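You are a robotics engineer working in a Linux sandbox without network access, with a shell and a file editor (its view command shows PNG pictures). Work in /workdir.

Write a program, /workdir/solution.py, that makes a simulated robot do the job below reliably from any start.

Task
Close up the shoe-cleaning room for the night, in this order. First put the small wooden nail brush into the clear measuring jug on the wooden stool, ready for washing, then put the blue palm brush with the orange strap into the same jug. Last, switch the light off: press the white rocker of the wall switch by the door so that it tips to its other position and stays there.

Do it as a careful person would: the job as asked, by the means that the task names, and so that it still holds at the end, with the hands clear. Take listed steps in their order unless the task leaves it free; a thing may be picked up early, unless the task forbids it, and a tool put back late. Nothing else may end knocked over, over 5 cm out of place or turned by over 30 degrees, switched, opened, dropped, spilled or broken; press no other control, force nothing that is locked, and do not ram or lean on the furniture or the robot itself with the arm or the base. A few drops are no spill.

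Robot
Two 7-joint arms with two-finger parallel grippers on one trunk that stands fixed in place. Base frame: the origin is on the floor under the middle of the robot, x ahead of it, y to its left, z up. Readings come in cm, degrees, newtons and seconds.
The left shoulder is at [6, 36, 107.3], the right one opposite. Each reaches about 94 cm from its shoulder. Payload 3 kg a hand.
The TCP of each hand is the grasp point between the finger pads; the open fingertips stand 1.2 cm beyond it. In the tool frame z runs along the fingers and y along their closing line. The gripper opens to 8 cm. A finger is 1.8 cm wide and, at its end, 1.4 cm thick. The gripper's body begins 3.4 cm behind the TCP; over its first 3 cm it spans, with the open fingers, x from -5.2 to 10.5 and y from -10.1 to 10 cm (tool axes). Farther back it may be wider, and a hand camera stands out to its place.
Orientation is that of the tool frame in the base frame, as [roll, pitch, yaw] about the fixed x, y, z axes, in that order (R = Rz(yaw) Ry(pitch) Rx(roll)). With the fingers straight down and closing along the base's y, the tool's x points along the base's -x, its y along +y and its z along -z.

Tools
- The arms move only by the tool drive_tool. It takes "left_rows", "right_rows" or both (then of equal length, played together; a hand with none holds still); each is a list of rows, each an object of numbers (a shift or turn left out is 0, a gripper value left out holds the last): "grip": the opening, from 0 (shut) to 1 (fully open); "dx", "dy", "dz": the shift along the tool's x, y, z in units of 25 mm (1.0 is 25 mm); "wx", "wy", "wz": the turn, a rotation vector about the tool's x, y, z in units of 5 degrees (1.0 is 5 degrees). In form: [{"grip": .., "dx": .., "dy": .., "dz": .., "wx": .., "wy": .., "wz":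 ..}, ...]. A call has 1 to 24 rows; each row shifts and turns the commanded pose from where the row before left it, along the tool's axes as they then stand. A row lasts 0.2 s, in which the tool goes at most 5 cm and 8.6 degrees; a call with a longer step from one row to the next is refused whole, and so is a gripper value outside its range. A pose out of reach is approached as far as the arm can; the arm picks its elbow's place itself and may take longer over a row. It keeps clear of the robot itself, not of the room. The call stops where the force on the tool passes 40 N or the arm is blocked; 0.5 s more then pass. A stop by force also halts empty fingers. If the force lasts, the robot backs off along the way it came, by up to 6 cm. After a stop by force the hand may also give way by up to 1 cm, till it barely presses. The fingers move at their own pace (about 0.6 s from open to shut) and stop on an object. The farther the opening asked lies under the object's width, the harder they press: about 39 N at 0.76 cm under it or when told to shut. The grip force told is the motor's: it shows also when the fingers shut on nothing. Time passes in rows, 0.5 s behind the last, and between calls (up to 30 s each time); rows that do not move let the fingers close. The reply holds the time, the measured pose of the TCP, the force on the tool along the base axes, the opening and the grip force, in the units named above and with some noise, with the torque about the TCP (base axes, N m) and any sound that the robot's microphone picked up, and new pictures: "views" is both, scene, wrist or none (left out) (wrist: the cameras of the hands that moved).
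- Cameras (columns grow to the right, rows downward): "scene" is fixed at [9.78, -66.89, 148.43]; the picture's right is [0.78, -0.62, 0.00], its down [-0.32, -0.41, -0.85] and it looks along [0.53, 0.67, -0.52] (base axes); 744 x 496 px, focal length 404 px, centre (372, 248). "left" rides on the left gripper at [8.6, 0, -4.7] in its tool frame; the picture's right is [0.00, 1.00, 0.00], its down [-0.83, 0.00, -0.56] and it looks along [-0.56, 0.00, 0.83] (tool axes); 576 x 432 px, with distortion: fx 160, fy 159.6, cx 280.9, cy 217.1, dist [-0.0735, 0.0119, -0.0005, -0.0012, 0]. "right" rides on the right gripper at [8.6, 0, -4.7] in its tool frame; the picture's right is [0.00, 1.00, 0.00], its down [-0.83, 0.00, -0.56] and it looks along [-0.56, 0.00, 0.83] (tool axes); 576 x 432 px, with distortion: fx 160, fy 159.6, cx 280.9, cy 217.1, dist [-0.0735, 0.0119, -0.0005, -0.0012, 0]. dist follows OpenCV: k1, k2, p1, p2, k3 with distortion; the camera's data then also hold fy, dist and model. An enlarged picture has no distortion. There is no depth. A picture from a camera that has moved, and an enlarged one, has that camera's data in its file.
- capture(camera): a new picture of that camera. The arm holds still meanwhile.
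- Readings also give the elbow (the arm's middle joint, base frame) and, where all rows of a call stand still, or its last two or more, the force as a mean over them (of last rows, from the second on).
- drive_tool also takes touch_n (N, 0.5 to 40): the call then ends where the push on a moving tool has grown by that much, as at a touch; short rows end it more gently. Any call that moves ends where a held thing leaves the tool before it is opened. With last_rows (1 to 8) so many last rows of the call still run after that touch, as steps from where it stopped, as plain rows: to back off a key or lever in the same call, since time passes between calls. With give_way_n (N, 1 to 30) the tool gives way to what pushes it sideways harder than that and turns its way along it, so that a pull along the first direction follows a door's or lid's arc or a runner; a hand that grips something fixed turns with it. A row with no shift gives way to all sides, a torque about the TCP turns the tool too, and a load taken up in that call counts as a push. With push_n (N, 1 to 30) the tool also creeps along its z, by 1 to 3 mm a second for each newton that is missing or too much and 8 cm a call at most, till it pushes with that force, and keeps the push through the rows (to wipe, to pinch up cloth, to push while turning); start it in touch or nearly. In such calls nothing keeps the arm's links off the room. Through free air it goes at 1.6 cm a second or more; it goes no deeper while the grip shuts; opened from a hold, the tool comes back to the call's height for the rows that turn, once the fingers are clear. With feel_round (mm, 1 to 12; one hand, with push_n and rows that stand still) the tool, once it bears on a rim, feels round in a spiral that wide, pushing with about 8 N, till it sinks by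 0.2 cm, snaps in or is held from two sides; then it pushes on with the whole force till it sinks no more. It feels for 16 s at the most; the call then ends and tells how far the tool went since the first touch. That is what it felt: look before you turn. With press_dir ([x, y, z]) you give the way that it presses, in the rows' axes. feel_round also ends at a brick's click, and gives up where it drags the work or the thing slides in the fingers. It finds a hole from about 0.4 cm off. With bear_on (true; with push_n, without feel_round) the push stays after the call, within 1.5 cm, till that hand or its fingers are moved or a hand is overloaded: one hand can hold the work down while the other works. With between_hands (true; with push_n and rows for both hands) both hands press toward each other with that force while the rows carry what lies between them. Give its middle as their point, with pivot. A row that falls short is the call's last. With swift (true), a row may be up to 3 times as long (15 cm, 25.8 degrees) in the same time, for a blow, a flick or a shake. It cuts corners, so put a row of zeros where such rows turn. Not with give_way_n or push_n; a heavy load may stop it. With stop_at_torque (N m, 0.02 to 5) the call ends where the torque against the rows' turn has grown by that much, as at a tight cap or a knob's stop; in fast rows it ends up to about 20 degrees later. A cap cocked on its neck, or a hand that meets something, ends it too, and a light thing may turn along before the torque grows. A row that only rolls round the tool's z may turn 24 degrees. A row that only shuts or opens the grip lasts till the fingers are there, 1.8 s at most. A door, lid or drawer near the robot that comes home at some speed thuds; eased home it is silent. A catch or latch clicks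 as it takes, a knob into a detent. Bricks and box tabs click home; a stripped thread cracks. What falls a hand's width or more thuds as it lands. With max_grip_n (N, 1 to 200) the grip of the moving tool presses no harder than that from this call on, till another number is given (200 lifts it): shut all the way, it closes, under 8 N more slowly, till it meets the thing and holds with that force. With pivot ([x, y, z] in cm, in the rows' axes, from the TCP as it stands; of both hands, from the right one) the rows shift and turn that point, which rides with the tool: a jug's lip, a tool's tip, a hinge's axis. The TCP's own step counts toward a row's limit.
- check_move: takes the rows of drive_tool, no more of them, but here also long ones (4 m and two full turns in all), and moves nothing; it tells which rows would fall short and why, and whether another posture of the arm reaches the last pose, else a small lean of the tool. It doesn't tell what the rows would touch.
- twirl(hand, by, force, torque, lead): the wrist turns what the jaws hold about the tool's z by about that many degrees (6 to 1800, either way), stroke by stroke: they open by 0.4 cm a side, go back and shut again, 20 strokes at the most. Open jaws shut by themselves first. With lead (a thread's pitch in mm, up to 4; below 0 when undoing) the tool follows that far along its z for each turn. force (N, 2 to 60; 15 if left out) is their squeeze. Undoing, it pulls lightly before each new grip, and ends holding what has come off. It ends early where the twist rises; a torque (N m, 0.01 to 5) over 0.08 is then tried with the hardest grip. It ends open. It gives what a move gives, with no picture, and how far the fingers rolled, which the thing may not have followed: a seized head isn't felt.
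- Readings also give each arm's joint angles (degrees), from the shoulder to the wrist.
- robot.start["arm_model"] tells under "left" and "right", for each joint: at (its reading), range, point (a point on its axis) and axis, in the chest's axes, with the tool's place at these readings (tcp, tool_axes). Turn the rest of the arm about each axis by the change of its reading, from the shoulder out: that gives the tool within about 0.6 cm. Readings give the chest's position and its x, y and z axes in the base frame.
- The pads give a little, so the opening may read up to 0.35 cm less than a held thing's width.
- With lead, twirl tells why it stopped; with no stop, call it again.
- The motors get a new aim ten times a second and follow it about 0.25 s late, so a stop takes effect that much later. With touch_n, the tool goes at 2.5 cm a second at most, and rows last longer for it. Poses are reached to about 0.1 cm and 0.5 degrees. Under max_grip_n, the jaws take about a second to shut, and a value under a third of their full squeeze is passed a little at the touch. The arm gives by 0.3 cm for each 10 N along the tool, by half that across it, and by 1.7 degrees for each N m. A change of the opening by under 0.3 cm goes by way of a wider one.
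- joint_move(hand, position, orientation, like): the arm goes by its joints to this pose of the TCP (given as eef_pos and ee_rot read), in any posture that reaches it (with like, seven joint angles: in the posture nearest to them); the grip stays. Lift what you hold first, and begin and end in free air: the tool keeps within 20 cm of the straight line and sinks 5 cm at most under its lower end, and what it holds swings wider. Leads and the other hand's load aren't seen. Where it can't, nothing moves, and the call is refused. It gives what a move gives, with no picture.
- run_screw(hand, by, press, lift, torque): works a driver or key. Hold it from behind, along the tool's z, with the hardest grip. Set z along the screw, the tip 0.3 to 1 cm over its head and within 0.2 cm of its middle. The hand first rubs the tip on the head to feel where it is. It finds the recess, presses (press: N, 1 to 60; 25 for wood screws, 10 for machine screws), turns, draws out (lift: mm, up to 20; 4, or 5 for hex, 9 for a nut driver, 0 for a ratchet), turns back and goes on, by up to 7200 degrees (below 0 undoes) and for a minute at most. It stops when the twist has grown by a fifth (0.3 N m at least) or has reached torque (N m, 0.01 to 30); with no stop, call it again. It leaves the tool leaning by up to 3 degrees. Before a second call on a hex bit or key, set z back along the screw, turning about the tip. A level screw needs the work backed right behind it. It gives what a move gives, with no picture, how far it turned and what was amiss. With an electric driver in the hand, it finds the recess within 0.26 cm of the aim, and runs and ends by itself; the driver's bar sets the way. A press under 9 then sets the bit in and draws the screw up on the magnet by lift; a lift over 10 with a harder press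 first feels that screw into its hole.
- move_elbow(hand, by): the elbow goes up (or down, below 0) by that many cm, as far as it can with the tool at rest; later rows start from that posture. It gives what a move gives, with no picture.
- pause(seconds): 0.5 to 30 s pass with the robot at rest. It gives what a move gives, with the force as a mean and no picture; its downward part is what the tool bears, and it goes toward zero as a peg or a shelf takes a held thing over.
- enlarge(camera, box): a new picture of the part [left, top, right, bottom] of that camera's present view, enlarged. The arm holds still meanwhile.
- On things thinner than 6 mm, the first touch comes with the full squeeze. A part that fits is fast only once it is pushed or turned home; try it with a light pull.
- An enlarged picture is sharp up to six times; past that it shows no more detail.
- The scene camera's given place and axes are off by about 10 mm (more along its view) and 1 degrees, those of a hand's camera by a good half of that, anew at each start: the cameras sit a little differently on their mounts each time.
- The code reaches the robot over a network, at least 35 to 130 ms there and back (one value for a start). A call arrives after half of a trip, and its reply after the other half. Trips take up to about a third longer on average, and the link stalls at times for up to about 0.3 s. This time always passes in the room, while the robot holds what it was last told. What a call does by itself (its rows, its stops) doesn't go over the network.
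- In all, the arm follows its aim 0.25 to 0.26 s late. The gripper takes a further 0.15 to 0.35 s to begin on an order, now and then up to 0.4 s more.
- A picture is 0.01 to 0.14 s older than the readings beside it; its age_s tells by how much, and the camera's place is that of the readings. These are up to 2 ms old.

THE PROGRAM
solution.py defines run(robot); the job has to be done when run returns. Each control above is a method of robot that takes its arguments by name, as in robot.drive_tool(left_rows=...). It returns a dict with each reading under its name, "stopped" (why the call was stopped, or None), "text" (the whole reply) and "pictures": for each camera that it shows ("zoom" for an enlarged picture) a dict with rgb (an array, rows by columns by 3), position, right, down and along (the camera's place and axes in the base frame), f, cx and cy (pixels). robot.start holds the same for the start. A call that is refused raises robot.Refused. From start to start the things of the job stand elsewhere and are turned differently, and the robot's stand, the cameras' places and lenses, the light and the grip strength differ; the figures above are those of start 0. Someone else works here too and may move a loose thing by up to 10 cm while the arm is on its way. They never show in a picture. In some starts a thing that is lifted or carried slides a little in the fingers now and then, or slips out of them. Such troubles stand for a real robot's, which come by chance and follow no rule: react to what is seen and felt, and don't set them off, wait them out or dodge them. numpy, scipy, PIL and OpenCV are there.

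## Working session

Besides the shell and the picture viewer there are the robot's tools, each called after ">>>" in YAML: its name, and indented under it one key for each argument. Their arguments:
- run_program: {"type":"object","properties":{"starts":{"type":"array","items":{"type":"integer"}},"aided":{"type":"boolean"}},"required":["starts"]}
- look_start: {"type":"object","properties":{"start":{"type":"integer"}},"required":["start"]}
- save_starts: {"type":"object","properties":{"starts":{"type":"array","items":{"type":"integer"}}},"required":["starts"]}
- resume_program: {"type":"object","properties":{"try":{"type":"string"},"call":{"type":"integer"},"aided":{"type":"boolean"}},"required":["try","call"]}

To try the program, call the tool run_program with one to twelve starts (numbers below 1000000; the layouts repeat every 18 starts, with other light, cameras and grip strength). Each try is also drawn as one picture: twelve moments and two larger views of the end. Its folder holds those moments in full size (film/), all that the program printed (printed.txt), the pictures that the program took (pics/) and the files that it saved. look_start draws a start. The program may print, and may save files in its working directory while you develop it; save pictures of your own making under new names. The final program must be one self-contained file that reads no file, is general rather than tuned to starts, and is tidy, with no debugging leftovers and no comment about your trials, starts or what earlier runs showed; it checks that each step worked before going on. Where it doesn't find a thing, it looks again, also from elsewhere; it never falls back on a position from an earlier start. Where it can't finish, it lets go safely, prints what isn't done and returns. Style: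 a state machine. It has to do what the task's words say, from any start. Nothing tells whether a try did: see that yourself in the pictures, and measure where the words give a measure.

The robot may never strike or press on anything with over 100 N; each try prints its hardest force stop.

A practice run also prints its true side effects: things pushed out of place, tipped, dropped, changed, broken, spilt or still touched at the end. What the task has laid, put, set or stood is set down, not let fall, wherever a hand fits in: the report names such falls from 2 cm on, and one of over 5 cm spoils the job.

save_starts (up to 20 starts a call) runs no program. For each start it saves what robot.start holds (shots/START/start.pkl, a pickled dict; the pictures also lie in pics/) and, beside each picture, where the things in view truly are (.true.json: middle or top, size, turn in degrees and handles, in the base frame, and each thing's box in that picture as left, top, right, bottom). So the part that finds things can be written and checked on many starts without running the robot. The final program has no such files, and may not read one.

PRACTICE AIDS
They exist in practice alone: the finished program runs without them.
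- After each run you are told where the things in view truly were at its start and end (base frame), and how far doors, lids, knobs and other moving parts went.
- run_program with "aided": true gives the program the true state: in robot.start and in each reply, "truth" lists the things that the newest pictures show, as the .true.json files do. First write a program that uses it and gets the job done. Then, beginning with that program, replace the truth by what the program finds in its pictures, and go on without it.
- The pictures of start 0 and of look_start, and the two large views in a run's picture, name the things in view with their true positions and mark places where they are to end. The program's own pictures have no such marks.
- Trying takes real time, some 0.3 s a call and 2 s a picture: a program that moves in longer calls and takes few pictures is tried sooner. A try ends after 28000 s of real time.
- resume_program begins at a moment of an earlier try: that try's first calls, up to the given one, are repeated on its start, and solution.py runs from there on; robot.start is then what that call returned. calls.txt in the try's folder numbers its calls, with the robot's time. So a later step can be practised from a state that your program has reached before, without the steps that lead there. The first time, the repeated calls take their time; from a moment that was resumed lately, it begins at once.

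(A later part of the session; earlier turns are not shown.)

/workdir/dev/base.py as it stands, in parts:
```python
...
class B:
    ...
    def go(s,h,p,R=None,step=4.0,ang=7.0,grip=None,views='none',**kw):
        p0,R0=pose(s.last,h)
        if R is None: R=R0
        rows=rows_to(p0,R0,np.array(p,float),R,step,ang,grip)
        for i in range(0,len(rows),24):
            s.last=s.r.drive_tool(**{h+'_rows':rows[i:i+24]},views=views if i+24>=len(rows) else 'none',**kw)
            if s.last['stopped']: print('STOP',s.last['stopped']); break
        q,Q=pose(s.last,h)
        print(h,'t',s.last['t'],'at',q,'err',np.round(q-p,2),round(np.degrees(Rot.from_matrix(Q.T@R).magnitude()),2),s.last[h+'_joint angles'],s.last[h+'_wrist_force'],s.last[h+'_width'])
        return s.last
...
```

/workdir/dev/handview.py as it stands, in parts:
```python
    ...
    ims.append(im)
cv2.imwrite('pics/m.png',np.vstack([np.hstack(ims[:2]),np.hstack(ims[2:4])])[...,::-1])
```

>>> run_program:
  starts: [18,19,20,21,22,23]
  aided: true

```text
start 18: the program ran to its end; ended at 41 s after 35 calls; force stops 0; side effects: none; picture: runs/007_start18/film.png
truly, at the start (base frame, cm): nail brush middle [52.1, -20.2, 51.7], turned -80.0 degrees; measuring jug middle [66.4, -15.0, 57.2], turned -154.0 degrees; blue palm brush middle [71.6, 24.7, 51.4], turned -15.0 degrees; light switch rocker middle [83.6, -15.0, 119.3], turned to 7.0 degrees (shut -7.0, open 7.0)
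truly, at the end (base frame, cm): nail brush middle [52.1, -20.2, 51.7], turned -80.0 degrees; measuring jug middle [66.4, -15.0, 57.2], turned -154.0 degrees; blue palm brush middle [71.6, 24.7, 51.4], turned -15.0 degrees; light switch rocker middle [83.6, -15.0, 119.3], turned to 7.0 degrees (shut -7.0, open 7.0)
truly, parts that move: light switch rocker turns from -7 (shut) to 7 (open) degrees: 7 at the start, 7 to 7 on the way, 7 at the end
right t 4.0 at [ 52.52 -11.02  87.93] err [-0.08 -0.02 -0.07] 0.3 [13.5, 14.8, 14.4, 131.7, -6.5, 34.3, -17.0] [-0.8, -0.3, 0.1] 8.02
right t 7.9 at [52.7  -6.12 88.13] err [ 0.1  -0.12  0.13] 0.22 [19.3, 19.7, 9.3, 122.7, 24.0, 44.5, 59.9] [-0.9, 0.9, 0.1] 8.02
right t 10.4 at [ 68.77 -13.6   73.98] err [-0.01  0.24 -0.02] 0.49 [16.8, 49.4, 3.0, 96.0, -4.2, 34.9, 21.8] [-0.7, 0.2, 0.4] 8.02
right t 13.6 at [ 52.04 -20.31  71.91] err [-0.06 -0.11 -0.09] 0.65 [30.7, 34.9, -7.9, 134.5, 23.4, 11.3, 81.7] [-0.2, 1.2, 0.4] 8.02
right t 17.1 at [ 50.22 -32.26  95.02] err [ 0.22 -0.07  0.02] 0.3 [17.3, -7.0, -12.6, 146.5, -2.1, 40.4, 6.1] [1.2, 0.6, 0.3] 8.02
right t 19.9 at [ 46.51 -31.75 135.59] err [-0.1   0.44 -0.02] 0.24 [15.8, -21.3, -6.9, 98.2, -2.8, 103.1, 8.7] [1.2, -0.1, -0.6] 8.02
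left t 22.7 at [52.5   8.97 87.88] err [-0.1  -0.03 -0.12] 0.28 [24.1, 15.7, 5.9, 129.7, -2.5, 34.9, -18.2] [-0.4, -0.3, 0.5] 8.01
left t 26.4 at [52.68  3.99 88.09] err [ 0.08 -0.01  0.09] 0.44 [29.1, 20.9, 1.3, 120.5, 27.0, 45.3, 60.0] [0.1, -0.2, 0.2] 8.01
left t 29.1 at [ 68.33 -13.42  74.16] err [-0.45  0.42  0.16] 1.06 [38.8, 82.7, -1.5, 31.6, 1.9, 65.8, 38.8] [-0.5, -0.1, 1.3] 8.01
left t 32.2 at [69.59 24.5  72.25] err [-0.01 -0.2   0.25] 0.54 [9.3, 48.8, 0.9, 101.0, -0.6, 29.9, -4.7] [0.0, -1.0, -0.1] 8.01
left t 34.9 at [50.22  9.45 94.85] err [ 0.22 -0.06 -0.15] 0.22 [28.2, 4.6, 2.7, 132.6, -0.3, 43.0, 31.2] [-0.2, 0.2, 0.6] 8.01
left t 37.6 at [ 51.02   9.59 131.32] err [0.2  0.08 0.03] 0.1 [26.4, -3.6, 3.8, 86.9, 0.3, 96.8, 30.2] [0.7, -0.5, -0.4] 8.01
right t 39.7 at [ 63.73 -15.18 127.19] err [ 0.13 -0.18 -0.11] 0.14 [13.0, -11.2, 8.1, 117.6, -24.9, 33.4, 37.4] [-0.5, 0.4, -0.1] 8.02
right t 41.3 at [ 71.45 -15.07 121.38] err [-0.15 -0.07  0.08] 0.55 [2.2, 3.2, 13.2, 110.2, -102.3, 15.2, 107.4] [0.0, -0.5, 1.2] 8.02

start 19: the program ran to its end; ended at 40 s after 35 calls; force stops 0; side effects: none; picture: runs/007_start19/film.png
truly, at the start (base frame, cm): nail brush middle [48.0, -13.4, 51.7], turned 143.0 degrees; measuring jug middle [68.9, -15.1, 57.2], turned -5.0 degrees; blue palm brush middle [38.3, 20.3, 51.4], turned 110.0 degrees; light switch rocker middle [78.6, -20.0, 119.3], turned to 7.0 degrees (shut -7.0, open 7.0)
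truly, at the end (base frame, cm): nail brush middle [48.0, -13.4, 51.7], turned 143.0 degrees; measuring jug middle [68.9, -15.1, 57.2], turned -5.0 degrees; blue palm brush middle [38.3, 20.3, 51.4], turned 110.0 degrees; light switch rocker middle [78.6, -20.0, 119.3], turned to 7.0 degrees (shut -7.0, open 7.0)
truly, parts that move: light switch rocker turns from -7 (shut) to 7 (open) degrees: 7 at the start, 7 to 7 on the way, 7 at the end
right t 3.7 at [ 47.66 -16.06  88.24] err [ 0.06 -0.06  0.24] 0.22 [17.2, 5.2, 8.2, 144.8, -1.6, 30.2, -23.5] [0.5, 0.8, -0.3] 7.99
right t 7.4 at [ 47.55 -10.97  87.81] err [-0.05  0.03 -0.19] 0.31 [20.4, 11.1, 6.4, 136.0, 28.1, 41.3, 54.4] [0.2, -0.4, 0.4] 7.99
right t 9.8 at [ 66.26 -14.94  74.12] err [-0.   -0.07  0.12] 0.57 [18.3, 45.4, 0.9, 103.9, -0.6, 30.6, 19.0] [-0.6, -0.1, 0.0] 7.99
right t 11.9 at [ 47.87 -13.19  71.68] err [-0.13  0.21 -0.32] 0.52 [35.0, 34.1, -4.0, 136.4, 13.1, 9.6, 56.2] [0.2, 0.4, -0.5] 7.99
right t 14.7 at [ 50.22 -37.05  95.37] err [0.22 0.19 0.37] 0.33 [12.9, -7.7, -14.4, 146.6, -3.1, 40.8, 0.7] [-0.7, -0.2, 0.1] 7.99
right t 17.3 at [ 50.51 -37.12 131.58] err [-0.08  0.12 -0.46] 0.3 [13.8, -18.0, -12.0, 101.2, -3.8, 96.2, 1.8] [0.1, -0.7, 0.1] 7.99
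left t 20.5 at [47.51  3.95 88.06] err [-0.09 -0.05  0.06] 0.14 [25.4, 13.9, 11.9, 132.5, -5.0, 34.0, -8.9] [-0.2, 0.4, 0.0] 8.0
left t 24.2 at [47.62 -0.96 87.94] err [ 0.02  0.04 -0.06] 0.28 [29.9, 19.2, 8.0, 124.5, 27.1, 40.5, 66.3] [0.7, -0.3, 1.1] 8.0
left t 26.8 at [ 66.17 -14.78  73.98] err [-0.09  0.09 -0.02] 0.3 [38.9, 76.2, 2.8, 44.0, -3.0, 60.1, 40.9] [-0.1, -0.5, 0.0] 8.0
left t 30.1 at [38.58 20.26 72.11] err [ 0.28 -0.04  0.11] 0.22 [20.8, 27.7, -3.1, 154.6, -35.7, -2.8, -16.3] [-0.3, 0.0, -0.5] 8.0
left t 33.1 at [49.84 13.2  94.78] err [-0.16 -0.3  -0.22] 0.25 [9.1, 1.3, 18.4, 137.1, -0.4, 41.6, 27.9] [0.7, 0.3, 0.1] 8.0
left t 36.0 at [ 46.36  13.38 136.96] err [-0.22 -0.12  0.04] 0.22 [9.4, -10.9, 16.7, 85.5, 2.9, 104.9, 26.6] [-0.2, 0.3, 0.1] 8.0
right t 38.0 at [ 58.77 -20.31 127.31] err [ 0.17 -0.31  0.01] 0.61 [11.2, -22.7, 6.3, 128.9, -19.5, 32.1, 31.1] [-0.4, -0.3, -0.1] 7.99
right t 39.7 at [ 66.31 -19.73 121.57] err [-0.29  0.27  0.27] 0.44 [-32.0, -9.0, 40.2, 119.4, -109.9, 5.6, 117.9] [-0.1, -0.8, 0.2] 7.99

start 20: the program ran to its end; ended at 40 s after 35 calls; force stops 0; side effects: none; picture: runs/007_start20/film.png
truly, at the start (base frame, cm): nail brush middle [37.6, 3.6, 51.7], turned 8.0 degrees; measuring jug middle [64.5, -4.3, 57.2], turned -89.0 degrees; blue palm brush middle [38.1, 15.4, 51.4], turned -12.0 degrees; light switch rocker middle [88.6, -15.0, 119.3], turned to 7.0 degrees (shut -7.0, open 7.0)
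truly, at the end (base frame, cm): nail brush middle [37.6, 3.6, 51.7], turned 8.0 degrees; measuring jug middle [64.5, -4.3, 57.2], turned -89.0 degrees; blue palm brush middle [38.1, 15.4, 51.4], turned -12.0 degrees; light switch rocker middle [88.6, -15.0, 119.3], turned to 7.0 degrees (shut -7.0, open 7.0)
truly, parts that move: light switch rocker turns from -7 (shut) to 7 (open) degrees: 7 at the start, 7 to 7 on the way, 7 at the end
right t 4.0 at [ 57.53 -10.91  88.12] err [-0.07  0.09  0.12] 0.3 [17.1, 20.2, 8.9, 122.4, -5.2, 37.8, -20.6] [-0.7, 0.9, -0.6] 7.99
right t 7.8 at [57.68 -6.03 88.03] err [ 0.08 -0.03  0.03] 0.41 [23.3, 25.9, 2.7, 112.3, 24.4, 49.5, 58.9] [1.2, -0.2, -0.7] 7.99
right t 10.5 at [64.35 -1.58 73.96] err [-0.1   0.07 -0.04] 0.45 [29.7, 50.8, 0.9, 93.2, -0.8, 35.9, 30.5] [0.7, 0.7, -0.3] 7.99
right t 12.9 at [37.67  3.62 71.97] err [ 0.07  0.02 -0.03] 0.42 [50.2, 35.7, 0.8, 131.1, -3.6, 13.2, 46.3] [-0.1, 0.0, 0.2] 7.99
right t 15.6 at [ 50.07 -18.57  94.86] err [ 0.07 -0.29 -0.14] 0.41 [26.0, -1.9, -4.5, 140.8, 0.2, 41.2, 21.5] [1.1, 0.0, 0.6] 7.99
right t 18.5 at [ 44.9  -18.15 136.45] err [-0.03  0.13  0.03] 0.37 [27.6, -17.1, -2.3, 93.3, -0.6, 103.6, 25.0] [0.5, -0.3, -1.1] 7.99
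left t 21.5 at [57.55  8.9  87.93] err [-0.05 -0.1  -0.07] 0.25 [17.4, 21.8, 10.4, 120.2, -6.5, 38.7, -18.0] [-1.0, -0.2, 0.7] 7.98
left t 25.3 at [57.6   4.06 88.04] err [0.   0.06 0.04] 0.32 [23.8, 26.9, 4.0, 110.8, 23.6, 49.1, 61.0] [-0.5, 0.7, 0.0] 7.98
left t 27.9 at [64.45 -1.72 73.98] err [-0.   -0.07 -0.02] 0.33 [31.2, 53.6, 1.8, 87.5, -1.9, 39.2, 33.7] [-0.2, -0.2, 0.9] 7.98
left t 30.4 at [37.96 15.35 71.83] err [-0.14 -0.05 -0.17] 0.51 [31.1, 28.5, -0.2, 153.5, -7.8, -2.4, 26.6] [0.1, -0.4, -0.6] 7.98
left t 33.0 at [50.21 23.05 95.02] err [0.21 0.04 0.02] 0.25 [13.4, -4.1, 2.9, 143.3, 0.2, 40.9, 16.0] [-0.3, -0.5, 0.0] 7.98
left t 35.6 at [ 56.15  22.95 129.9 ] err [-0.11 -0.06  0.18] 0.37 [12.0, -5.3, 2.5, 91.1, 0.1, 94.1, 14.8] [0.1, -0.2, 1.1] 7.98
right t 37.7 at [ 68.59 -15.02 127.27] err [-0.01 -0.02 -0.03] 0.18 [20.9, -3.1, -0.8, 108.6, -26.3, 34.1, 36.9] [-0.4, 0.4, -0.1] 7.99
right t 39.3 at [ 76.67 -15.05 121.46] err [ 0.07 -0.05  0.16] 0.16 [21.1, 11.9, -8.6, 100.0, -94.2, 11.4, 100.3] [-0.2, 0.2, -0.5] 7.99

start 21: the program ran to its end; ended at 41 s after 35 calls; force stops 0; side effects: none; picture: runs/007_start21/film.png
truly, at the start (base frame, cm): nail brush middle [46.6, -29.2, 51.7], turned -98.0 degrees; measuring jug middle [74.3, -0.9, 57.2], turned 20.0 degrees; blue palm brush middle [53.2, -2.1, 51.4], turned 113.0 degrees; light switch rocker middle [83.6, -20.0, 119.3], turned to 7.0 degrees (shut -7.0, open 7.0)
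truly, at the end (base frame, cm): nail brush middle [46.6, -29.2, 51.7], turned -98.0 degrees; measuring jug middle [74.3, -0.9, 57.2], turned 20.0 degrees; blue palm brush middle [53.2, -2.1, 51.4], turned 113.0 degrees; light switch rocker middle [83.6, -20.0, 119.3], turned to 7.0 degrees (shut -7.0, open 7.0)
truly, parts that move: light switch rocker turns from -7 (shut) to 7 (open) degrees: 7 at the start, 7 to 7 on the way, 7 at the end
right t 3.7 at [ 52.69 -15.81  87.82] err [ 0.09  0.19 -0.18] 0.2 [12.6, 12.0, 10.5, 135.9, -4.4, 32.3, -23.4] [0.4, 0.0, 0.4] 8.01
right t 7.3 at [ 52.44 -11.04  88.1 ] err [-0.16 -0.04  0.1 ] 0.45 [17.6, 16.6, 6.3, 127.0, 25.4, 45.2, 54.5] [0.0, 0.3, 1.1] 8.01
right t 9.7 at [71.91 -2.04 74.13] err [ 0.1  -0.23  0.13] 0.3 [25.3, 61.7, 2.7, 71.4, -3.4, 47.1, 28.7] [-0.3, -0.3, 0.2] 8.01
right t 12.8 at [ 46.34 -29.15  71.8 ] err [-0.26  0.05 -0.2 ] 0.37 [-3.4, 30.6, 5.1, 146.4, -37.8, 3.7, -43.5] [0.4, -0.2, 0.0] 8.01
right t 15.9 at [ 50.21 -39.57  94.88] err [ 0.21 -0.12 -0.12] 0.22 [-21.0, -7.0, 16.6, 146.6, 2.7, 40.2, -6.6] [-0.6, -0.3, -0.1] 8.01
right t 18.6 at [ 53.78 -39.24 131.57] err [-0.04  0.21  0.34] 0.22 [-19.1, -11.8, 13.0, 95.3, 2.5, 96.3, -6.0] [-0.1, 0.6, 0.0] 8.01
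left t 21.6 at [52.38  4.13 87.92] err [-0.22  0.13 -0.08] 0.28 [23.3, 19.2, 11.2, 124.6, -6.3, 36.7, -11.3] [-1.1, -0.4, 0.4] 7.98
left t 25.4 at [52.87 -1.15 88.03] err [ 0.27 -0.15  0.03] 0.51 [28.8, 25.1, 5.8, 114.4, 25.1, 45.8, 65.9] [0.3, 0.2, 0.0] 7.98
left t 27.8 at [71.69 -1.87 74.31] err [-0.12 -0.06  0.31] 0.32 [29.1, 65.1, 1.4, 64.4, -1.8, 50.3, 30.5] [0.6, -0.5, -0.2] 7.98
left t 30.7 at [53.06 -2.32 71.85] err [-0.14 -0.22 -0.15] 0.14 [25.8, 46.1, 12.3, 109.4, -20.3, 26.6, -14.4] [0.1, 0.2, -0.2] 7.98
left t 33.5 at [50.29  9.71 95.1 ] err [0.29 0.33 0.1 ] 0.2 [23.3, 4.1, 7.4, 132.9, -0.9, 43.0, 31.5] [-0.5, 0.3, 0.5] 7.98
left t 36.2 at [ 47.73   9.35 132.38] err [ 0.12 -0.03 -0.29] 0.14 [22.7, -8.2, 8.8, 90.4, 1.2, 97.6, 31.7] [-0.4, -0.7, 0.1] 7.98
right t 38.2 at [ 63.65 -20.18 127.16] err [ 0.05 -0.18 -0.14] 0.23 [-20.0, -17.5, 33.5, 122.2, -3.8, 28.8, 19.0] [0.1, 0.6, -0.2] 8.01
right t 40.6 at [ 71.94 -19.78 121.67] err [0.34 0.22 0.37] 0.24 [-89.1, -27.7, 86.9, 119.4, -46.9, -16.0, 71.4] [-0.5, 0.4, 0.6] 8.01

start 22: the program ran to its end; ended at 40 s after 35 calls; force stops 0; side effects: none; picture: runs/007_start22/film.png
truly, at the start (base frame, cm): nail brush middle [47.7, -22.0, 51.7], turned 10.0 degrees; measuring jug middle [57.1, 9.7, 57.2], turned 11.0 degrees; blue palm brush middle [32.5, 12.5, 51.4], turned -62.0 degrees; light switch rocker middle [88.6, -15.0, 119.3], turned to 7.0 degrees (shut -7.0, open 7.0)
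truly, at the end (base frame, cm): nail brush middle [47.7, -22.0, 51.7], turned 10.0 degrees; measuring jug middle [57.1, 9.7, 57.2], turned 11.0 degrees; blue palm brush middle [32.5, 12.5, 51.4], turned -62.0 degrees; light switch rocker middle [88.6, -15.0, 119.3], turned to 7.0 degrees (shut -7.0, open 7.0)
truly, parts that move: light switch rocker turns from -7 (shut) to 7 (open) degrees: 7 at the start, 7 to 7 on the way, 7 at the end
right t 3.7 at [ 57.74 -11.11  88.01] err [ 0.14 -0.11  0.01] 0.3 [15.8, 20.6, 9.9, 122.0, -6.1, 37.9, -20.0] [0.3, 0.3, -0.2] 8.02
right t 7.5 at [57.48 -5.89 88.09] err [-0.12  0.11  0.09] 0.36 [22.2, 25.7, 4.0, 112.5, 23.8, 49.5, 58.9] [-0.1, -0.4, 0.5] 8.02
right t 10.0 at [54.67  9.21 73.99] err [ 0.17  0.02 -0.01] 0.35 [40.9, 48.9, 2.2, 96.9, -3.5, 34.2, 45.4] [-0.6, 0.5, 0.8] 8.02
right t 12.7 at [ 47.39 -21.9   71.97] err [-0.31  0.1  -0.03] 0.52 [14.1, 31.0, 2.5, 144.0, -9.6, 4.9, 15.7] [-0.2, -0.6, -0.5] 8.02
right t 14.8 at [ 50.24 -26.35  94.79] err [ 0.24  0.13 -0.21] 0.37 [5.8, -5.1, 6.6, 144.9, 0.7, 40.3, 11.6] [-0.2, -0.6, 0.3] 8.02
right t 17.4 at [ 51.49 -26.29 131.59] err [-0.14  0.19  0.11] 0.35 [5.4, -14.1, 5.6, 97.9, 1.1, 96.0, 11.2] [0.8, -0.4, 0.4] 8.02
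left t 20.6 at [57.57  9.03 87.91] err [-0.03  0.03 -0.09] 0.3 [22.9, 21.5, 4.8, 120.3, -3.2, 38.4, -20.0] [-0.4, 0.0, 0.9] 8.0
left t 24.4 at [57.61  4.09 88.06] err [0.01 0.09 0.06] 0.58 [29.9, 26.9, -2.6, 110.6, 28.0, 50.2, 58.0] [0.1, 0.8, 0.3] 8.0
left t 26.9 at [54.52  9.29 74.09] err [0.02 0.1  0.09] 0.74 [33.1, 36.5, -3.5, 122.9, 5.5, 20.9, 24.4] [-1.2, 0.9, 0.3] 8.0
left t 29.6 at [35.91 12.33 72.13] err [-0.09 -0.17  0.13] 0.42 [34.6, 27.9, -0.4, 153.1, -18.1, -1.1, -9.2] [0.4, -0.7, 0.0] 8.0
left t 32.2 at [50.24 12.58 94.83] err [ 0.24 -0.19 -0.17] 0.44 [24.8, 2.2, 3.2, 135.7, -0.5, 42.2, 28.6] [1.1, -0.1, 0.6] 8.0
left t 35.1 at [ 46.71  12.97 138.24] err [-0.11  0.2  -0.05] 0.6 [26.6, -8.4, 2.7, 81.4, 0.0, 106.8, 28.9] [0.5, 0.4, -0.3] 8.0
right t 37.9 at [ 68.7  -15.35 127.48] err [ 0.1  -0.35  0.18] 0.25 [5.1, -3.2, 14.4, 108.6, -23.8, 33.7, 35.0] [0.3, -0.1, 0.0] 8.02
right t 40.2 at [ 76.68 -14.97 121.32] err [0.08 0.03 0.02] 0.22 [6.7, 11.9, 7.5, 100.0, -97.3, 13.6, 100.9] [-0.4, 0.0, 0.3] 8.02

start 23: the program ran to its end; ended at 37 s after 35 calls; force stops 0; side effects: none; picture: runs/007_start23/film.png
truly, at the start (base frame, cm): nail brush middle [42.5, -27.0, 51.7], turned -117.0 degrees; measuring jug middle [56.5, 2.1, 57.2], turned 143.0 degrees; blue palm brush middle [28.2, -1.7, 51.4], turned 8.0 degrees; light switch rocker middle [78.6, -20.0, 119.3], turned to 7.0 degrees (shut -7.0, open 7.0)
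truly, at the end (base frame, cm): nail brush middle [42.5, -27.0, 51.7], turned -117.0 degrees; measuring jug middle [56.5, 2.1, 57.2], turned 143.0 degrees; blue palm brush middle [28.2, -1.7, 51.4], turned 8.0 degrees; light switch rocker middle [78.6, -20.0, 119.3], turned to 7.0 degrees (shut -7.0, open 7.0)
truly, parts that move: light switch rocker turns from -7 (shut) to 7 (open) degrees: 7 at the start, 7 to 7 on the way, 7 at the end
right t 3.7 at [ 47.63 -15.9   88.  ] err [0.03 0.1  0.  ] 0.24 [15.2, 5.6, 10.4, 144.8, -2.5, 29.8, -22.2] [-0.9, 0.1, -0.1] 7.99
right t 7.5 at [ 47.45 -11.15  87.99] err [-0.15 -0.15 -0.01] 0.22 [18.2, 10.7, 8.3, 136.4, 27.8, 41.4, 53.9] [-0.1, -0.2, 0.0] 7.99
right t 9.8 at [58.83  0.58 74.01] err [0.21 0.07 0.01] 0.22 [31.3, 46.2, 3.4, 102.5, -4.4, 31.5, 37.4] [0.2, 0.5, -0.8] 7.99
right t 12.6 at [ 42.4  -26.93  71.74] err [-0.1   0.07 -0.26] 0.3 [8.3, 29.0, -2.1, 152.1, -36.5, -1.7, -20.3] [-0.8, -1.0, -0.2] 7.99
right t 15.2 at [ 50.07 -33.01  94.91] err [ 0.07 -0.03 -0.09] 0.55 [-15.4, -7.5, 19.6, 146.8, 3.5, 40.4, 1.9] [-0.5, -0.3, -0.1] 7.99
right t 18.4 at [ 49.6  -33.08 139.42] err [-0.37 -0.1   0.09] 0.37 [-15.8, -13.1, 15.4, 83.6, 4.0, 109.0, 0.3] [1.2, -0.6, 0.2] 7.99
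left t 21.1 at [47.41  4.18 88.11] err [-0.19  0.18  0.11] 0.37 [29.6, 13.4, 7.8, 133.0, -3.7, 33.8, -10.0] [0.1, 0.2, 1.1] 8.0
left t 24.8 at [47.85 -1.21 87.82] err [ 0.25 -0.21 -0.18] 0.46 [33.3, 19.8, 4.5, 123.3, 29.0, 41.8, 65.1] [0.1, -0.2, 0.6] 8.0
left t 27.1 at [58.54  0.43 74.19] err [-0.08 -0.08  0.19] 0.22 [35.9, 44.9, -1.8, 104.8, 2.6, 30.2, 32.2] [-0.4, 0.1, 0.4] 8.0
left t 29.0 at [36.12 -1.88 72.  ] err [ 0.12 -0.18  0.  ] 0.58 [55.5, 33.9, -2.7, 135.6, 6.7, 10.4, 55.2] [1.2, 0.4, -0.6] 8.0
left t 31.1 at [49.8   4.77 94.85] err [-0.2   0.01 -0.15] 0.22 [42.5, 7.8, -7.1, 128.4, 1.5, 44.0, 34.2] [-0.2, 0.0, 0.6] 8.0
left t 33.7 at [ 48.62   4.91 131.38] err [ 0.36  0.15 -0.01] 0.22 [40.4, -2.7, -4.1, 85.8, -0.2, 96.8, 36.1] [0.6, 0.2, 0.4] 8.0
right t 35.7 at [ 58.61 -20.12 127.38] err [ 0.01 -0.12  0.08] 0.1 [-14.9, -26.7, 29.5, 130.0, 1.6, 29.8, 16.0] [0.4, -0.7, 0.6] 7.99
right t 37.1 at [ 66.7  -20.08 121.35] err [ 0.1  -0.08  0.05] 0.33 [-67.3, -26.8, 74.2, 134.2, -13.5, -16.5, 38.7] [0.4, -1.3, 0.9] 7.99
```

```bash
df -h /workdir | tail -1; du -sh /workdir/runs/*
```

```text
/dev/vda        252G  1.7G   80G   3% /
5.5M	/workdir/runs/002_start0
16M	/workdir/runs/003_start0
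20M	/workdir/runs/004_start16
9.7M	/workdir/runs/005_start16
15M	/workdir/runs/006_start1
30M	/workdir/runs/007_start18
30M	/workdir/runs/007_start19
30M	/workdir/runs/007_start20
30M	/workdir/runs/007_start21
30M	/workdir/runs/007_start22
30M	/workdir/runs/007_start23
```

```bash
cd /workdir; sed -i "s/^        print(h,'t',s.last\['t'\]/        if VERB: print(h,'t',s.last['t']/" dev/base.py; sed -i '2i VERB=False' dev/base.py; cat dev/base.py dev/e5.py > solution.py
```

```text
(no output)
```

>>> run_program:
  starts: [24,25,26,27,28,29,30,31,32,33,34,35]
  aided: true

```text
start 24: the program ran to its end; ended at 39 s after 35 calls; force stops 0; side effects: none; picture: runs/008_start24/film.png
truly, at the start (base frame, cm): nail brush middle [51.0, -9.4, 51.7], turned -29.0 degrees; measuring jug middle [35.4, 2.9, 57.2], turned 72.0 degrees; blue palm brush middle [60.9, 17.3, 51.4], turned 74.0 degrees; light switch rocker middle [78.6, -15.0, 119.3], turned to 7.0 degrees (shut -7.0, open 7.0)
truly, at the end (base frame, cm): nail brush middle [51.0, -9.4, 51.7], turned -29.0 degrees; measuring jug middle [35.4, 2.9, 57.2], turned 72.0 degrees; blue palm brush middle [60.9, 17.3, 51.4], turned 74.0 degrees; light switch rocker middle [78.6, -15.0, 119.3], turned to 7.0 degrees (shut -7.0, open 7.0)
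truly, parts that move: light switch rocker turns from -7 (shut) to 7 (open) degrees: 7 at the start, 7 to 7 on the way, 7 at the end

start 25: the program ran to its end; ended at 40 s after 35 calls; force stops 0; side effects: none; picture: runs/008_start25/film.png
truly, at the start (base frame, cm): nail brush middle [72.5, -19.9, 51.7], turned -147.0 degrees; measuring jug middle [74.2, 9.5, 57.2], turned 100.0 degrees; blue palm brush middle [77.5, 30.0, 51.4], turned 113.0 degrees; light switch rocker middle [83.6, -15.0, 119.3], turned to 7.0 degrees (shut -7.0, open 7.0)
truly, at the end (base frame, cm): nail brush middle [72.5, -19.9, 51.7], turned -147.0 degrees; measuring jug middle [74.2, 9.5, 57.2], turned 100.0 degrees; blue palm brush middle [77.5, 30.0, 51.4], turned 113.0 degrees; light switch rocker middle [83.6, -15.0, 119.3], turned to 7.0 degrees (shut -7.0, open 7.0)
truly, parts that move: light switch rocker turns from -7 (shut) to 7 (open) degrees: 7 at the start, 7 to 7 on the way, 7 at the end

start 26: the program ran to its end; ended at 41 s after 35 calls; force stops 0; side effects: none; picture: runs/008_start26/film.png
truly, at the start (base frame, cm): nail brush middle [53.1, -23.9, 51.7], turned -50.0 degrees; measuring jug middle [63.5, 2.3, 57.2], turned 89.0 degrees; blue palm brush middle [62.2, 24.1, 51.4], turned 115.0 degrees; light switch rocker middle [83.6, -15.0, 119.3], turned to 7.0 degrees (shut -7.0, open 7.0)
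truly, at the end (base frame, cm): nail brush middle [53.1, -23.9, 51.7], turned -50.0 degrees; measuring jug middle [63.5, 2.3, 57.2], turned 89.0 degrees; blue palm brush middle [62.2, 24.1, 51.4], turned 115.0 degrees; light switch rocker middle [83.6, -15.0, 119.3], turned to 7.0 degrees (shut -7.0, open 7.0)
truly, parts that move: light switch rocker turns from -7 (shut) to 7 (open) degrees: 7 at the start, 7 to 7 on the way, 7 at the end

start 27: the program ran to its end; ended at 37 s after 35 calls; force stops 0; side effects: none; picture: runs/008_start27/film.png
truly, at the start (base frame, cm): nail brush middle [45.2, -32.8, 51.7], turned -29.0 degrees; measuring jug middle [49.7, 16.1, 57.2], turned 60.0 degrees; blue palm brush middle [34.3, 14.6, 51.4], turned 129.0 degrees; light switch rocker middle [83.6, -20.0, 119.3], turned to 7.0 degrees (shut -7.0, open 7.0)
truly, at the end (base frame, cm): nail brush middle [45.2, -32.8, 51.7], turned -29.0 degrees; measuring jug middle [49.7, 16.1, 57.2], turned 60.0 degrees; blue palm brush middle [34.3, 14.6, 51.4], turned 129.0 degrees; light switch rocker middle [83.6, -20.0, 119.3], turned to 7.0 degrees (shut -7.0, open 7.0)
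truly, parts that move: light switch rocker turns from -7 (shut) to 7 (open) degrees: 7 at the start, 7 to 7 on the way, 7 at the end

start 28: the program ran to its end; ended at 40 s after 35 calls; force stops 0; side effects: none; picture: runs/008_start28/film.png
truly, at the start (base frame, cm): nail brush middle [61.0, -10.2, 51.7], turned -92.0 degrees; measuring jug middle [49.0, 21.4, 57.2], turned 163.0 degrees; blue palm brush middle [44.3, 6.4, 51.4], turned 25.0 degrees; light switch rocker middle [83.6, -15.0, 119.3], turned to 7.0 degrees (shut -7.0, open 7.0)
truly, at the end (base frame, cm): nail brush middle [61.0, -10.2, 51.7], turned -92.0 degrees; measuring jug middle [49.0, 21.4, 57.2], turned 163.0 degrees; blue palm brush middle [44.3, 6.4, 51.4], turned 25.0 degrees; light switch rocker middle [83.6, -15.0, 119.3], turned to 7.0 degrees (shut -7.0, open 7.0)
truly, parts that move: light switch rocker turns from -7 (shut) to 7 (open) degrees: 7 at the start, 7 to 7 on the way, 7 at the end

start 29: the program ran to its end; ended at 41 s after 35 calls; force stops 0; side effects: none; picture: runs/008_start29/film.png
truly, at the start (base frame, cm): nail brush middle [45.6, -20.4, 51.7], turned -62.0 degrees; measuring jug middle [46.9, 2.7, 57.2], turned 118.0 degrees; blue palm brush middle [29.8, 12.1, 51.4], turned -115.0 degrees; light switch rocker middle [83.6, -10.0, 119.3], turned to 7.0 degrees (shut -7.0, open 7.0)
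truly, at the end (base frame, cm): nail brush middle [45.6, -20.4, 51.7], turned -62.0 degrees; measuring jug middle [46.9, 2.7, 57.2], turned 118.0 degrees; blue palm brush middle [29.8, 12.1, 51.4], turned -115.0 degrees; light switch rocker middle [83.6, -10.0, 119.3], turned to 7.0 degrees (shut -7.0, open 7.0)
truly, parts that move: light switch rocker turns from -7 (shut) to 7 (open) degrees: 7 at the start, 7 to 7 on the way, 7 at the end

start 30: the program ran to its end; ended at 39 s after 35 calls; force stops 0; side effects: none; picture: runs/008_start30/film.png
truly, at the start (base frame, cm): nail brush middle [28.1, -11.1, 51.7], turned -90.0 degrees; measuring jug middle [45.2, 9.2, 57.2], turned -1.0 degrees; blue palm brush middle [26.9, 19.5, 51.4], turned -41.0 degrees; light switch rocker middle [73.6, -20.0, 119.3], turned to 7.0 degrees (shut -7.0, open 7.0)
truly, at the end (base frame, cm): nail brush middle [28.1, -11.1, 51.7], turned -90.0 degrees; measuring jug middle [45.2, 9.2, 57.2], turned -1.0 degrees; blue palm brush middle [26.9, 19.5, 51.4], turned -41.0 degrees; light switch rocker middle [73.6, -20.0, 119.3], turned to 7.0 degrees (shut -7.0, open 7.0)
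truly, parts that move: light switch rocker turns from -7 (shut) to 7 (open) degrees: 7 at the start, 7 to 7 on the way, 7 at the end

start 31: the program ran to its end; ended at 37 s after 35 calls; force stops 0; side effects: none; picture: runs/008_start31/film.png
truly, at the start (base frame, cm): nail brush middle [38.3, -28.3, 51.7], turned 174.0 degrees; measuring jug middle [42.6, 2.0, 57.2], turned 78.0 degrees; blue palm brush middle [61.9, 9.8, 51.4], turned -12.0 degrees; light switch rocker middle [73.6, -20.0, 119.3], turned to 7.0 degrees (shut -7.0, open 7.0)
truly, at the end (base frame, cm): nail brush middle [38.3, -28.3, 51.7], turned 174.0 degrees; measuring jug middle [42.6, 2.0, 57.2], turned 78.0 degrees; blue palm brush middle [61.9, 9.8, 51.4], turned -12.0 degrees; light switch rocker middle [73.6, -20.0, 119.3], turned to 7.0 degrees (shut -7.0, open 7.0)
truly, parts that move: light switch rocker turns from -7 (shut) to 7 (open) degrees: 7 at the start, 7 to 7 on the way, 7 at the end

start 32: the program ran to its end; ended at 43 s after 35 calls; force stops 0; side effects: none; picture: runs/008_start32/film.png
truly, at the start (base frame, cm): nail brush middle [52.5, -21.7, 51.7], turned -89.0 degrees; measuring jug middle [56.9, 10.4, 57.2], turned -83.0 degrees; blue palm brush middle [45.0, 11.7, 51.4], turned -100.0 degrees; light switch rocker middle [73.6, -15.0, 119.3], turned to 7.0 degrees (shut -7.0, open 7.0)
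truly, at the end (base frame, cm): nail brush middle [52.5, -21.7, 51.7], turned -89.0 degrees; measuring jug middle [56.9, 10.4, 57.2], turned -83.0 degrees; blue palm brush middle [45.0, 11.7, 51.4], turned -100.0 degrees; light switch rocker middle [73.6, -15.0, 119.3], turned to 7.0 degrees (shut -7.0, open 7.0)
truly, parts that move: light switch rocker turns from -7 (shut) to 7 (open) degrees: 7 at the start, 7 to 7 on the way, 7 at the end

start 33: the program ran to its end; ended at 42 s after 35 calls; force stops 0; side effects: none; picture: runs/008_start33/film.png
truly, at the start (base frame, cm): nail brush middle [47.2, -16.7, 51.7], turned -60.0 degrees; measuring jug middle [50.3, 18.8, 57.2], turned 147.0 degrees; blue palm brush middle [31.2, 15.8, 51.4], turned 71.0 degrees; light switch rocker middle [83.6, -15.0, 119.3], turned to 7.0 degrees (shut -7.0, open 7.0)
truly, at the end (base frame, cm): nail brush middle [47.2, -16.7, 51.7], turned -60.0 degrees; measuring jug middle [50.3, 18.8, 57.2], turned 147.0 degrees; blue palm brush middle [31.2, 15.8, 51.4], turned 71.0 degrees; light switch rocker middle [83.6, -15.0, 119.3], turned to 7.0 degrees (shut -7.0, open 7.0)
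truly, parts that move: light switch rocker turns from -7 (shut) to 7 (open) degrees: 7 at the start, 7 to 7 on the way, 7 at the end

start 34: the program ran to its end; ended at 41 s after 35 calls; force stops 0; side effects: none; picture: runs/008_start34/film.png
truly, at the start (base frame, cm): nail brush middle [53.0, -17.5, 51.7], turned -89.0 degrees; measuring jug middle [69.7, 3.7, 57.2], turned -96.0 degrees; blue palm brush middle [43.1, 10.1, 51.4], turned 129.0 degrees; light switch rocker middle [83.6, -15.0, 119.3], turned to 7.0 degrees (shut -7.0, open 7.0)
truly, at the end (base frame, cm): nail brush middle [53.0, -17.5, 51.7], turned -89.0 degrees; measuring jug middle [69.7, 3.7, 57.2], turned -96.0 degrees; blue palm brush middle [43.1, 10.1, 51.4], turned 129.0 degrees; light switch rocker middle [83.6, -15.0, 119.3], turned to 7.0 degrees (shut -7.0, open 7.0)
truly, parts that move: light switch rocker turns from -7 (shut) to 7 (open) degrees: 7 at the start, 7 to 7 on the way, 7 at the end

start 35: the program ran to its end; ended at 37 s after 35 calls; force stops 0; side effects: none; picture: runs/008_start35/film.png
truly, at the start (base frame, cm): nail brush middle [39.4, -22.3, 51.7], turned 86.0 degrees; measuring jug middle [52.1, -0.2, 57.2], turned 8.0 degrees; blue palm brush middle [44.2, 11.1, 51.4], turned -13.0 degrees; light switch rocker middle [78.6, -20.0, 119.3], turned to 7.0 degrees (shut -7.0, open 7.0)
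truly, at the end (base frame, cm): nail brush middle [39.4, -22.3, 51.7], turned 86.0 degrees; measuring jug middle [52.1, -0.2, 57.2], turned 8.0 degrees; blue palm brush middle [44.2, 11.1, 51.4], turned -13.0 degrees; light switch rocker middle [78.6, -20.0, 119.3], turned to 7.0 degrees (shut -7.0, open 7.0)
truly, parts that move: light switch rocker turns from -7 (shut) to 7 (open) degrees: 7 at the start, 7 to 7 on the way, 7 at the end
```

```bash
cd /workdir; cat > dev/data.py <<'E'
import pickle,glob,numpy as np,re
def load(s):
    d=pickle.load(open(glob.glob(f'/workdir/runs/00[78]_start{s}/data.pkl')[0],'rb'))
    T={}
    for sh in d['shots'][::-1]:
        for t in sh['truth']: T[t['name']]=t
    d['T']=T
    j=T['measuring jug']; a=np.radians(j['yaw'])
    d['J']=np.array(j['centre'][:2])-2.65*np.array([np.cos(a),np.sin(a)]); d['Jyaw']=a
    return d
E
python3 - <<'E'
import sys; sys.path.insert(0,'dev')
from data import *
import cv2
for s in range(18,36):
    d=load(s); t=d['T'].get('brown wooden stool'); print(s,t and (t['centre'],t['size'],t['yaw']), d['T']['light switch rocker']['centre'], len(d['shots']), list(d['T'].keys())[5:])
d=load(25)
ims=[]
for sh in d['shots']:
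    im=cv2.resize(sh['pic']['rgb'],(400,300),interpolation=cv2.INTER_AREA); cv2.putText(im,sh['cam']+' '+sh['tag'],(3,14),0,.5,(255,255,0)); ims.append(im)
ims=ims[:20]
cv2.imwrite('pics/m.png',np.vstack([np.hstack(ims[i:i+5]) for i in range(0,20,5)])[...,::-1])
E
```

```text
18 ([55.7, -2.3, 25.0], [61.5, 44.0, 50.0], 90.0) [83.6, -15.0, 119.3] 21 []
19 ([54.5, -1.4, 25.0], [61.5, 44.0, 50.0], 90.0) [78.6, -20.0, 119.3] 21 []
20 ([54.1, -2.2, 25.0], [61.5, 44.0, 50.0], 90.0) [88.6, -15.0, 119.3] 21 []
21 ([59.5, -4.3, 25.0], [61.5, 44.0, 50.0], 90.0) [83.6, -20.0, 119.3] 21 []
22 ([47.9, -2.2, 25.0], [61.5, 44.0, 50.0], 90.0) [88.6, -15.0, 119.3] 21 []
23 ([43.8, -7.2, 25.0], [61.5, 44.0, 50.0], 90.0) [78.6, -20.0, 119.3] 21 []
24 ([44.8, -2.2, 25.0], [61.5, 44.0, 50.0], 90.0) [78.6, -15.0, 119.3] 21 []
25 ([59.5, 3.2, 25.0], [61.5, 44.0, 50.0], 90.0) [83.6, -15.0, 119.3] 21 []
26 ([51.4, -2.2, 25.0], [61.5, 44.0, 50.0], 90.0) [83.6, -15.0, 119.3] 21 []
27 ([50.0, -7.2, 25.0], [61.5, 44.0, 50.0], 90.0) [83.6, -20.0, 119.3] 21 []
28 ([59.5, 2.2, 25.0], [61.5, 44.0, 50.0], 90.0) [83.6, -15.0, 119.3] 21 []
29 ([41.3, 2.7, 25.0], [61.5, 44.0, 50.0], 90.0) [83.6, -10.0, 119.3] 21 []
30 ([40.5, -7.2, 25.0], [61.5, 44.0, 50.0], 90.0) [73.6, -20.0, 119.3] 21 []
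31 ([45.9, -7.2, 25.0], [61.5, 44.0, 50.0], 90.0) [73.6, -20.0, 119.3] 21 []
32 ([49.5, 2.0, 25.0], [61.5, 44.0, 50.0], 90.0) [73.6, -15.0, 119.3] 21 []
33 ([46.1, -2.2, 25.0], [61.5, 44.0, 50.0], 90.0) [83.6, -15.0, 119.3] 21 []
34 ([52.6, -2.2, 25.0], [61.5, 44.0, 50.0], 90.0) [83.6, -15.0, 119.3] 21 []
35 ([50.7, -7.2, 25.0], [61.5, 44.0, 50.0], 90.0) [78.6, -20.0, 119.3] 21 []
```

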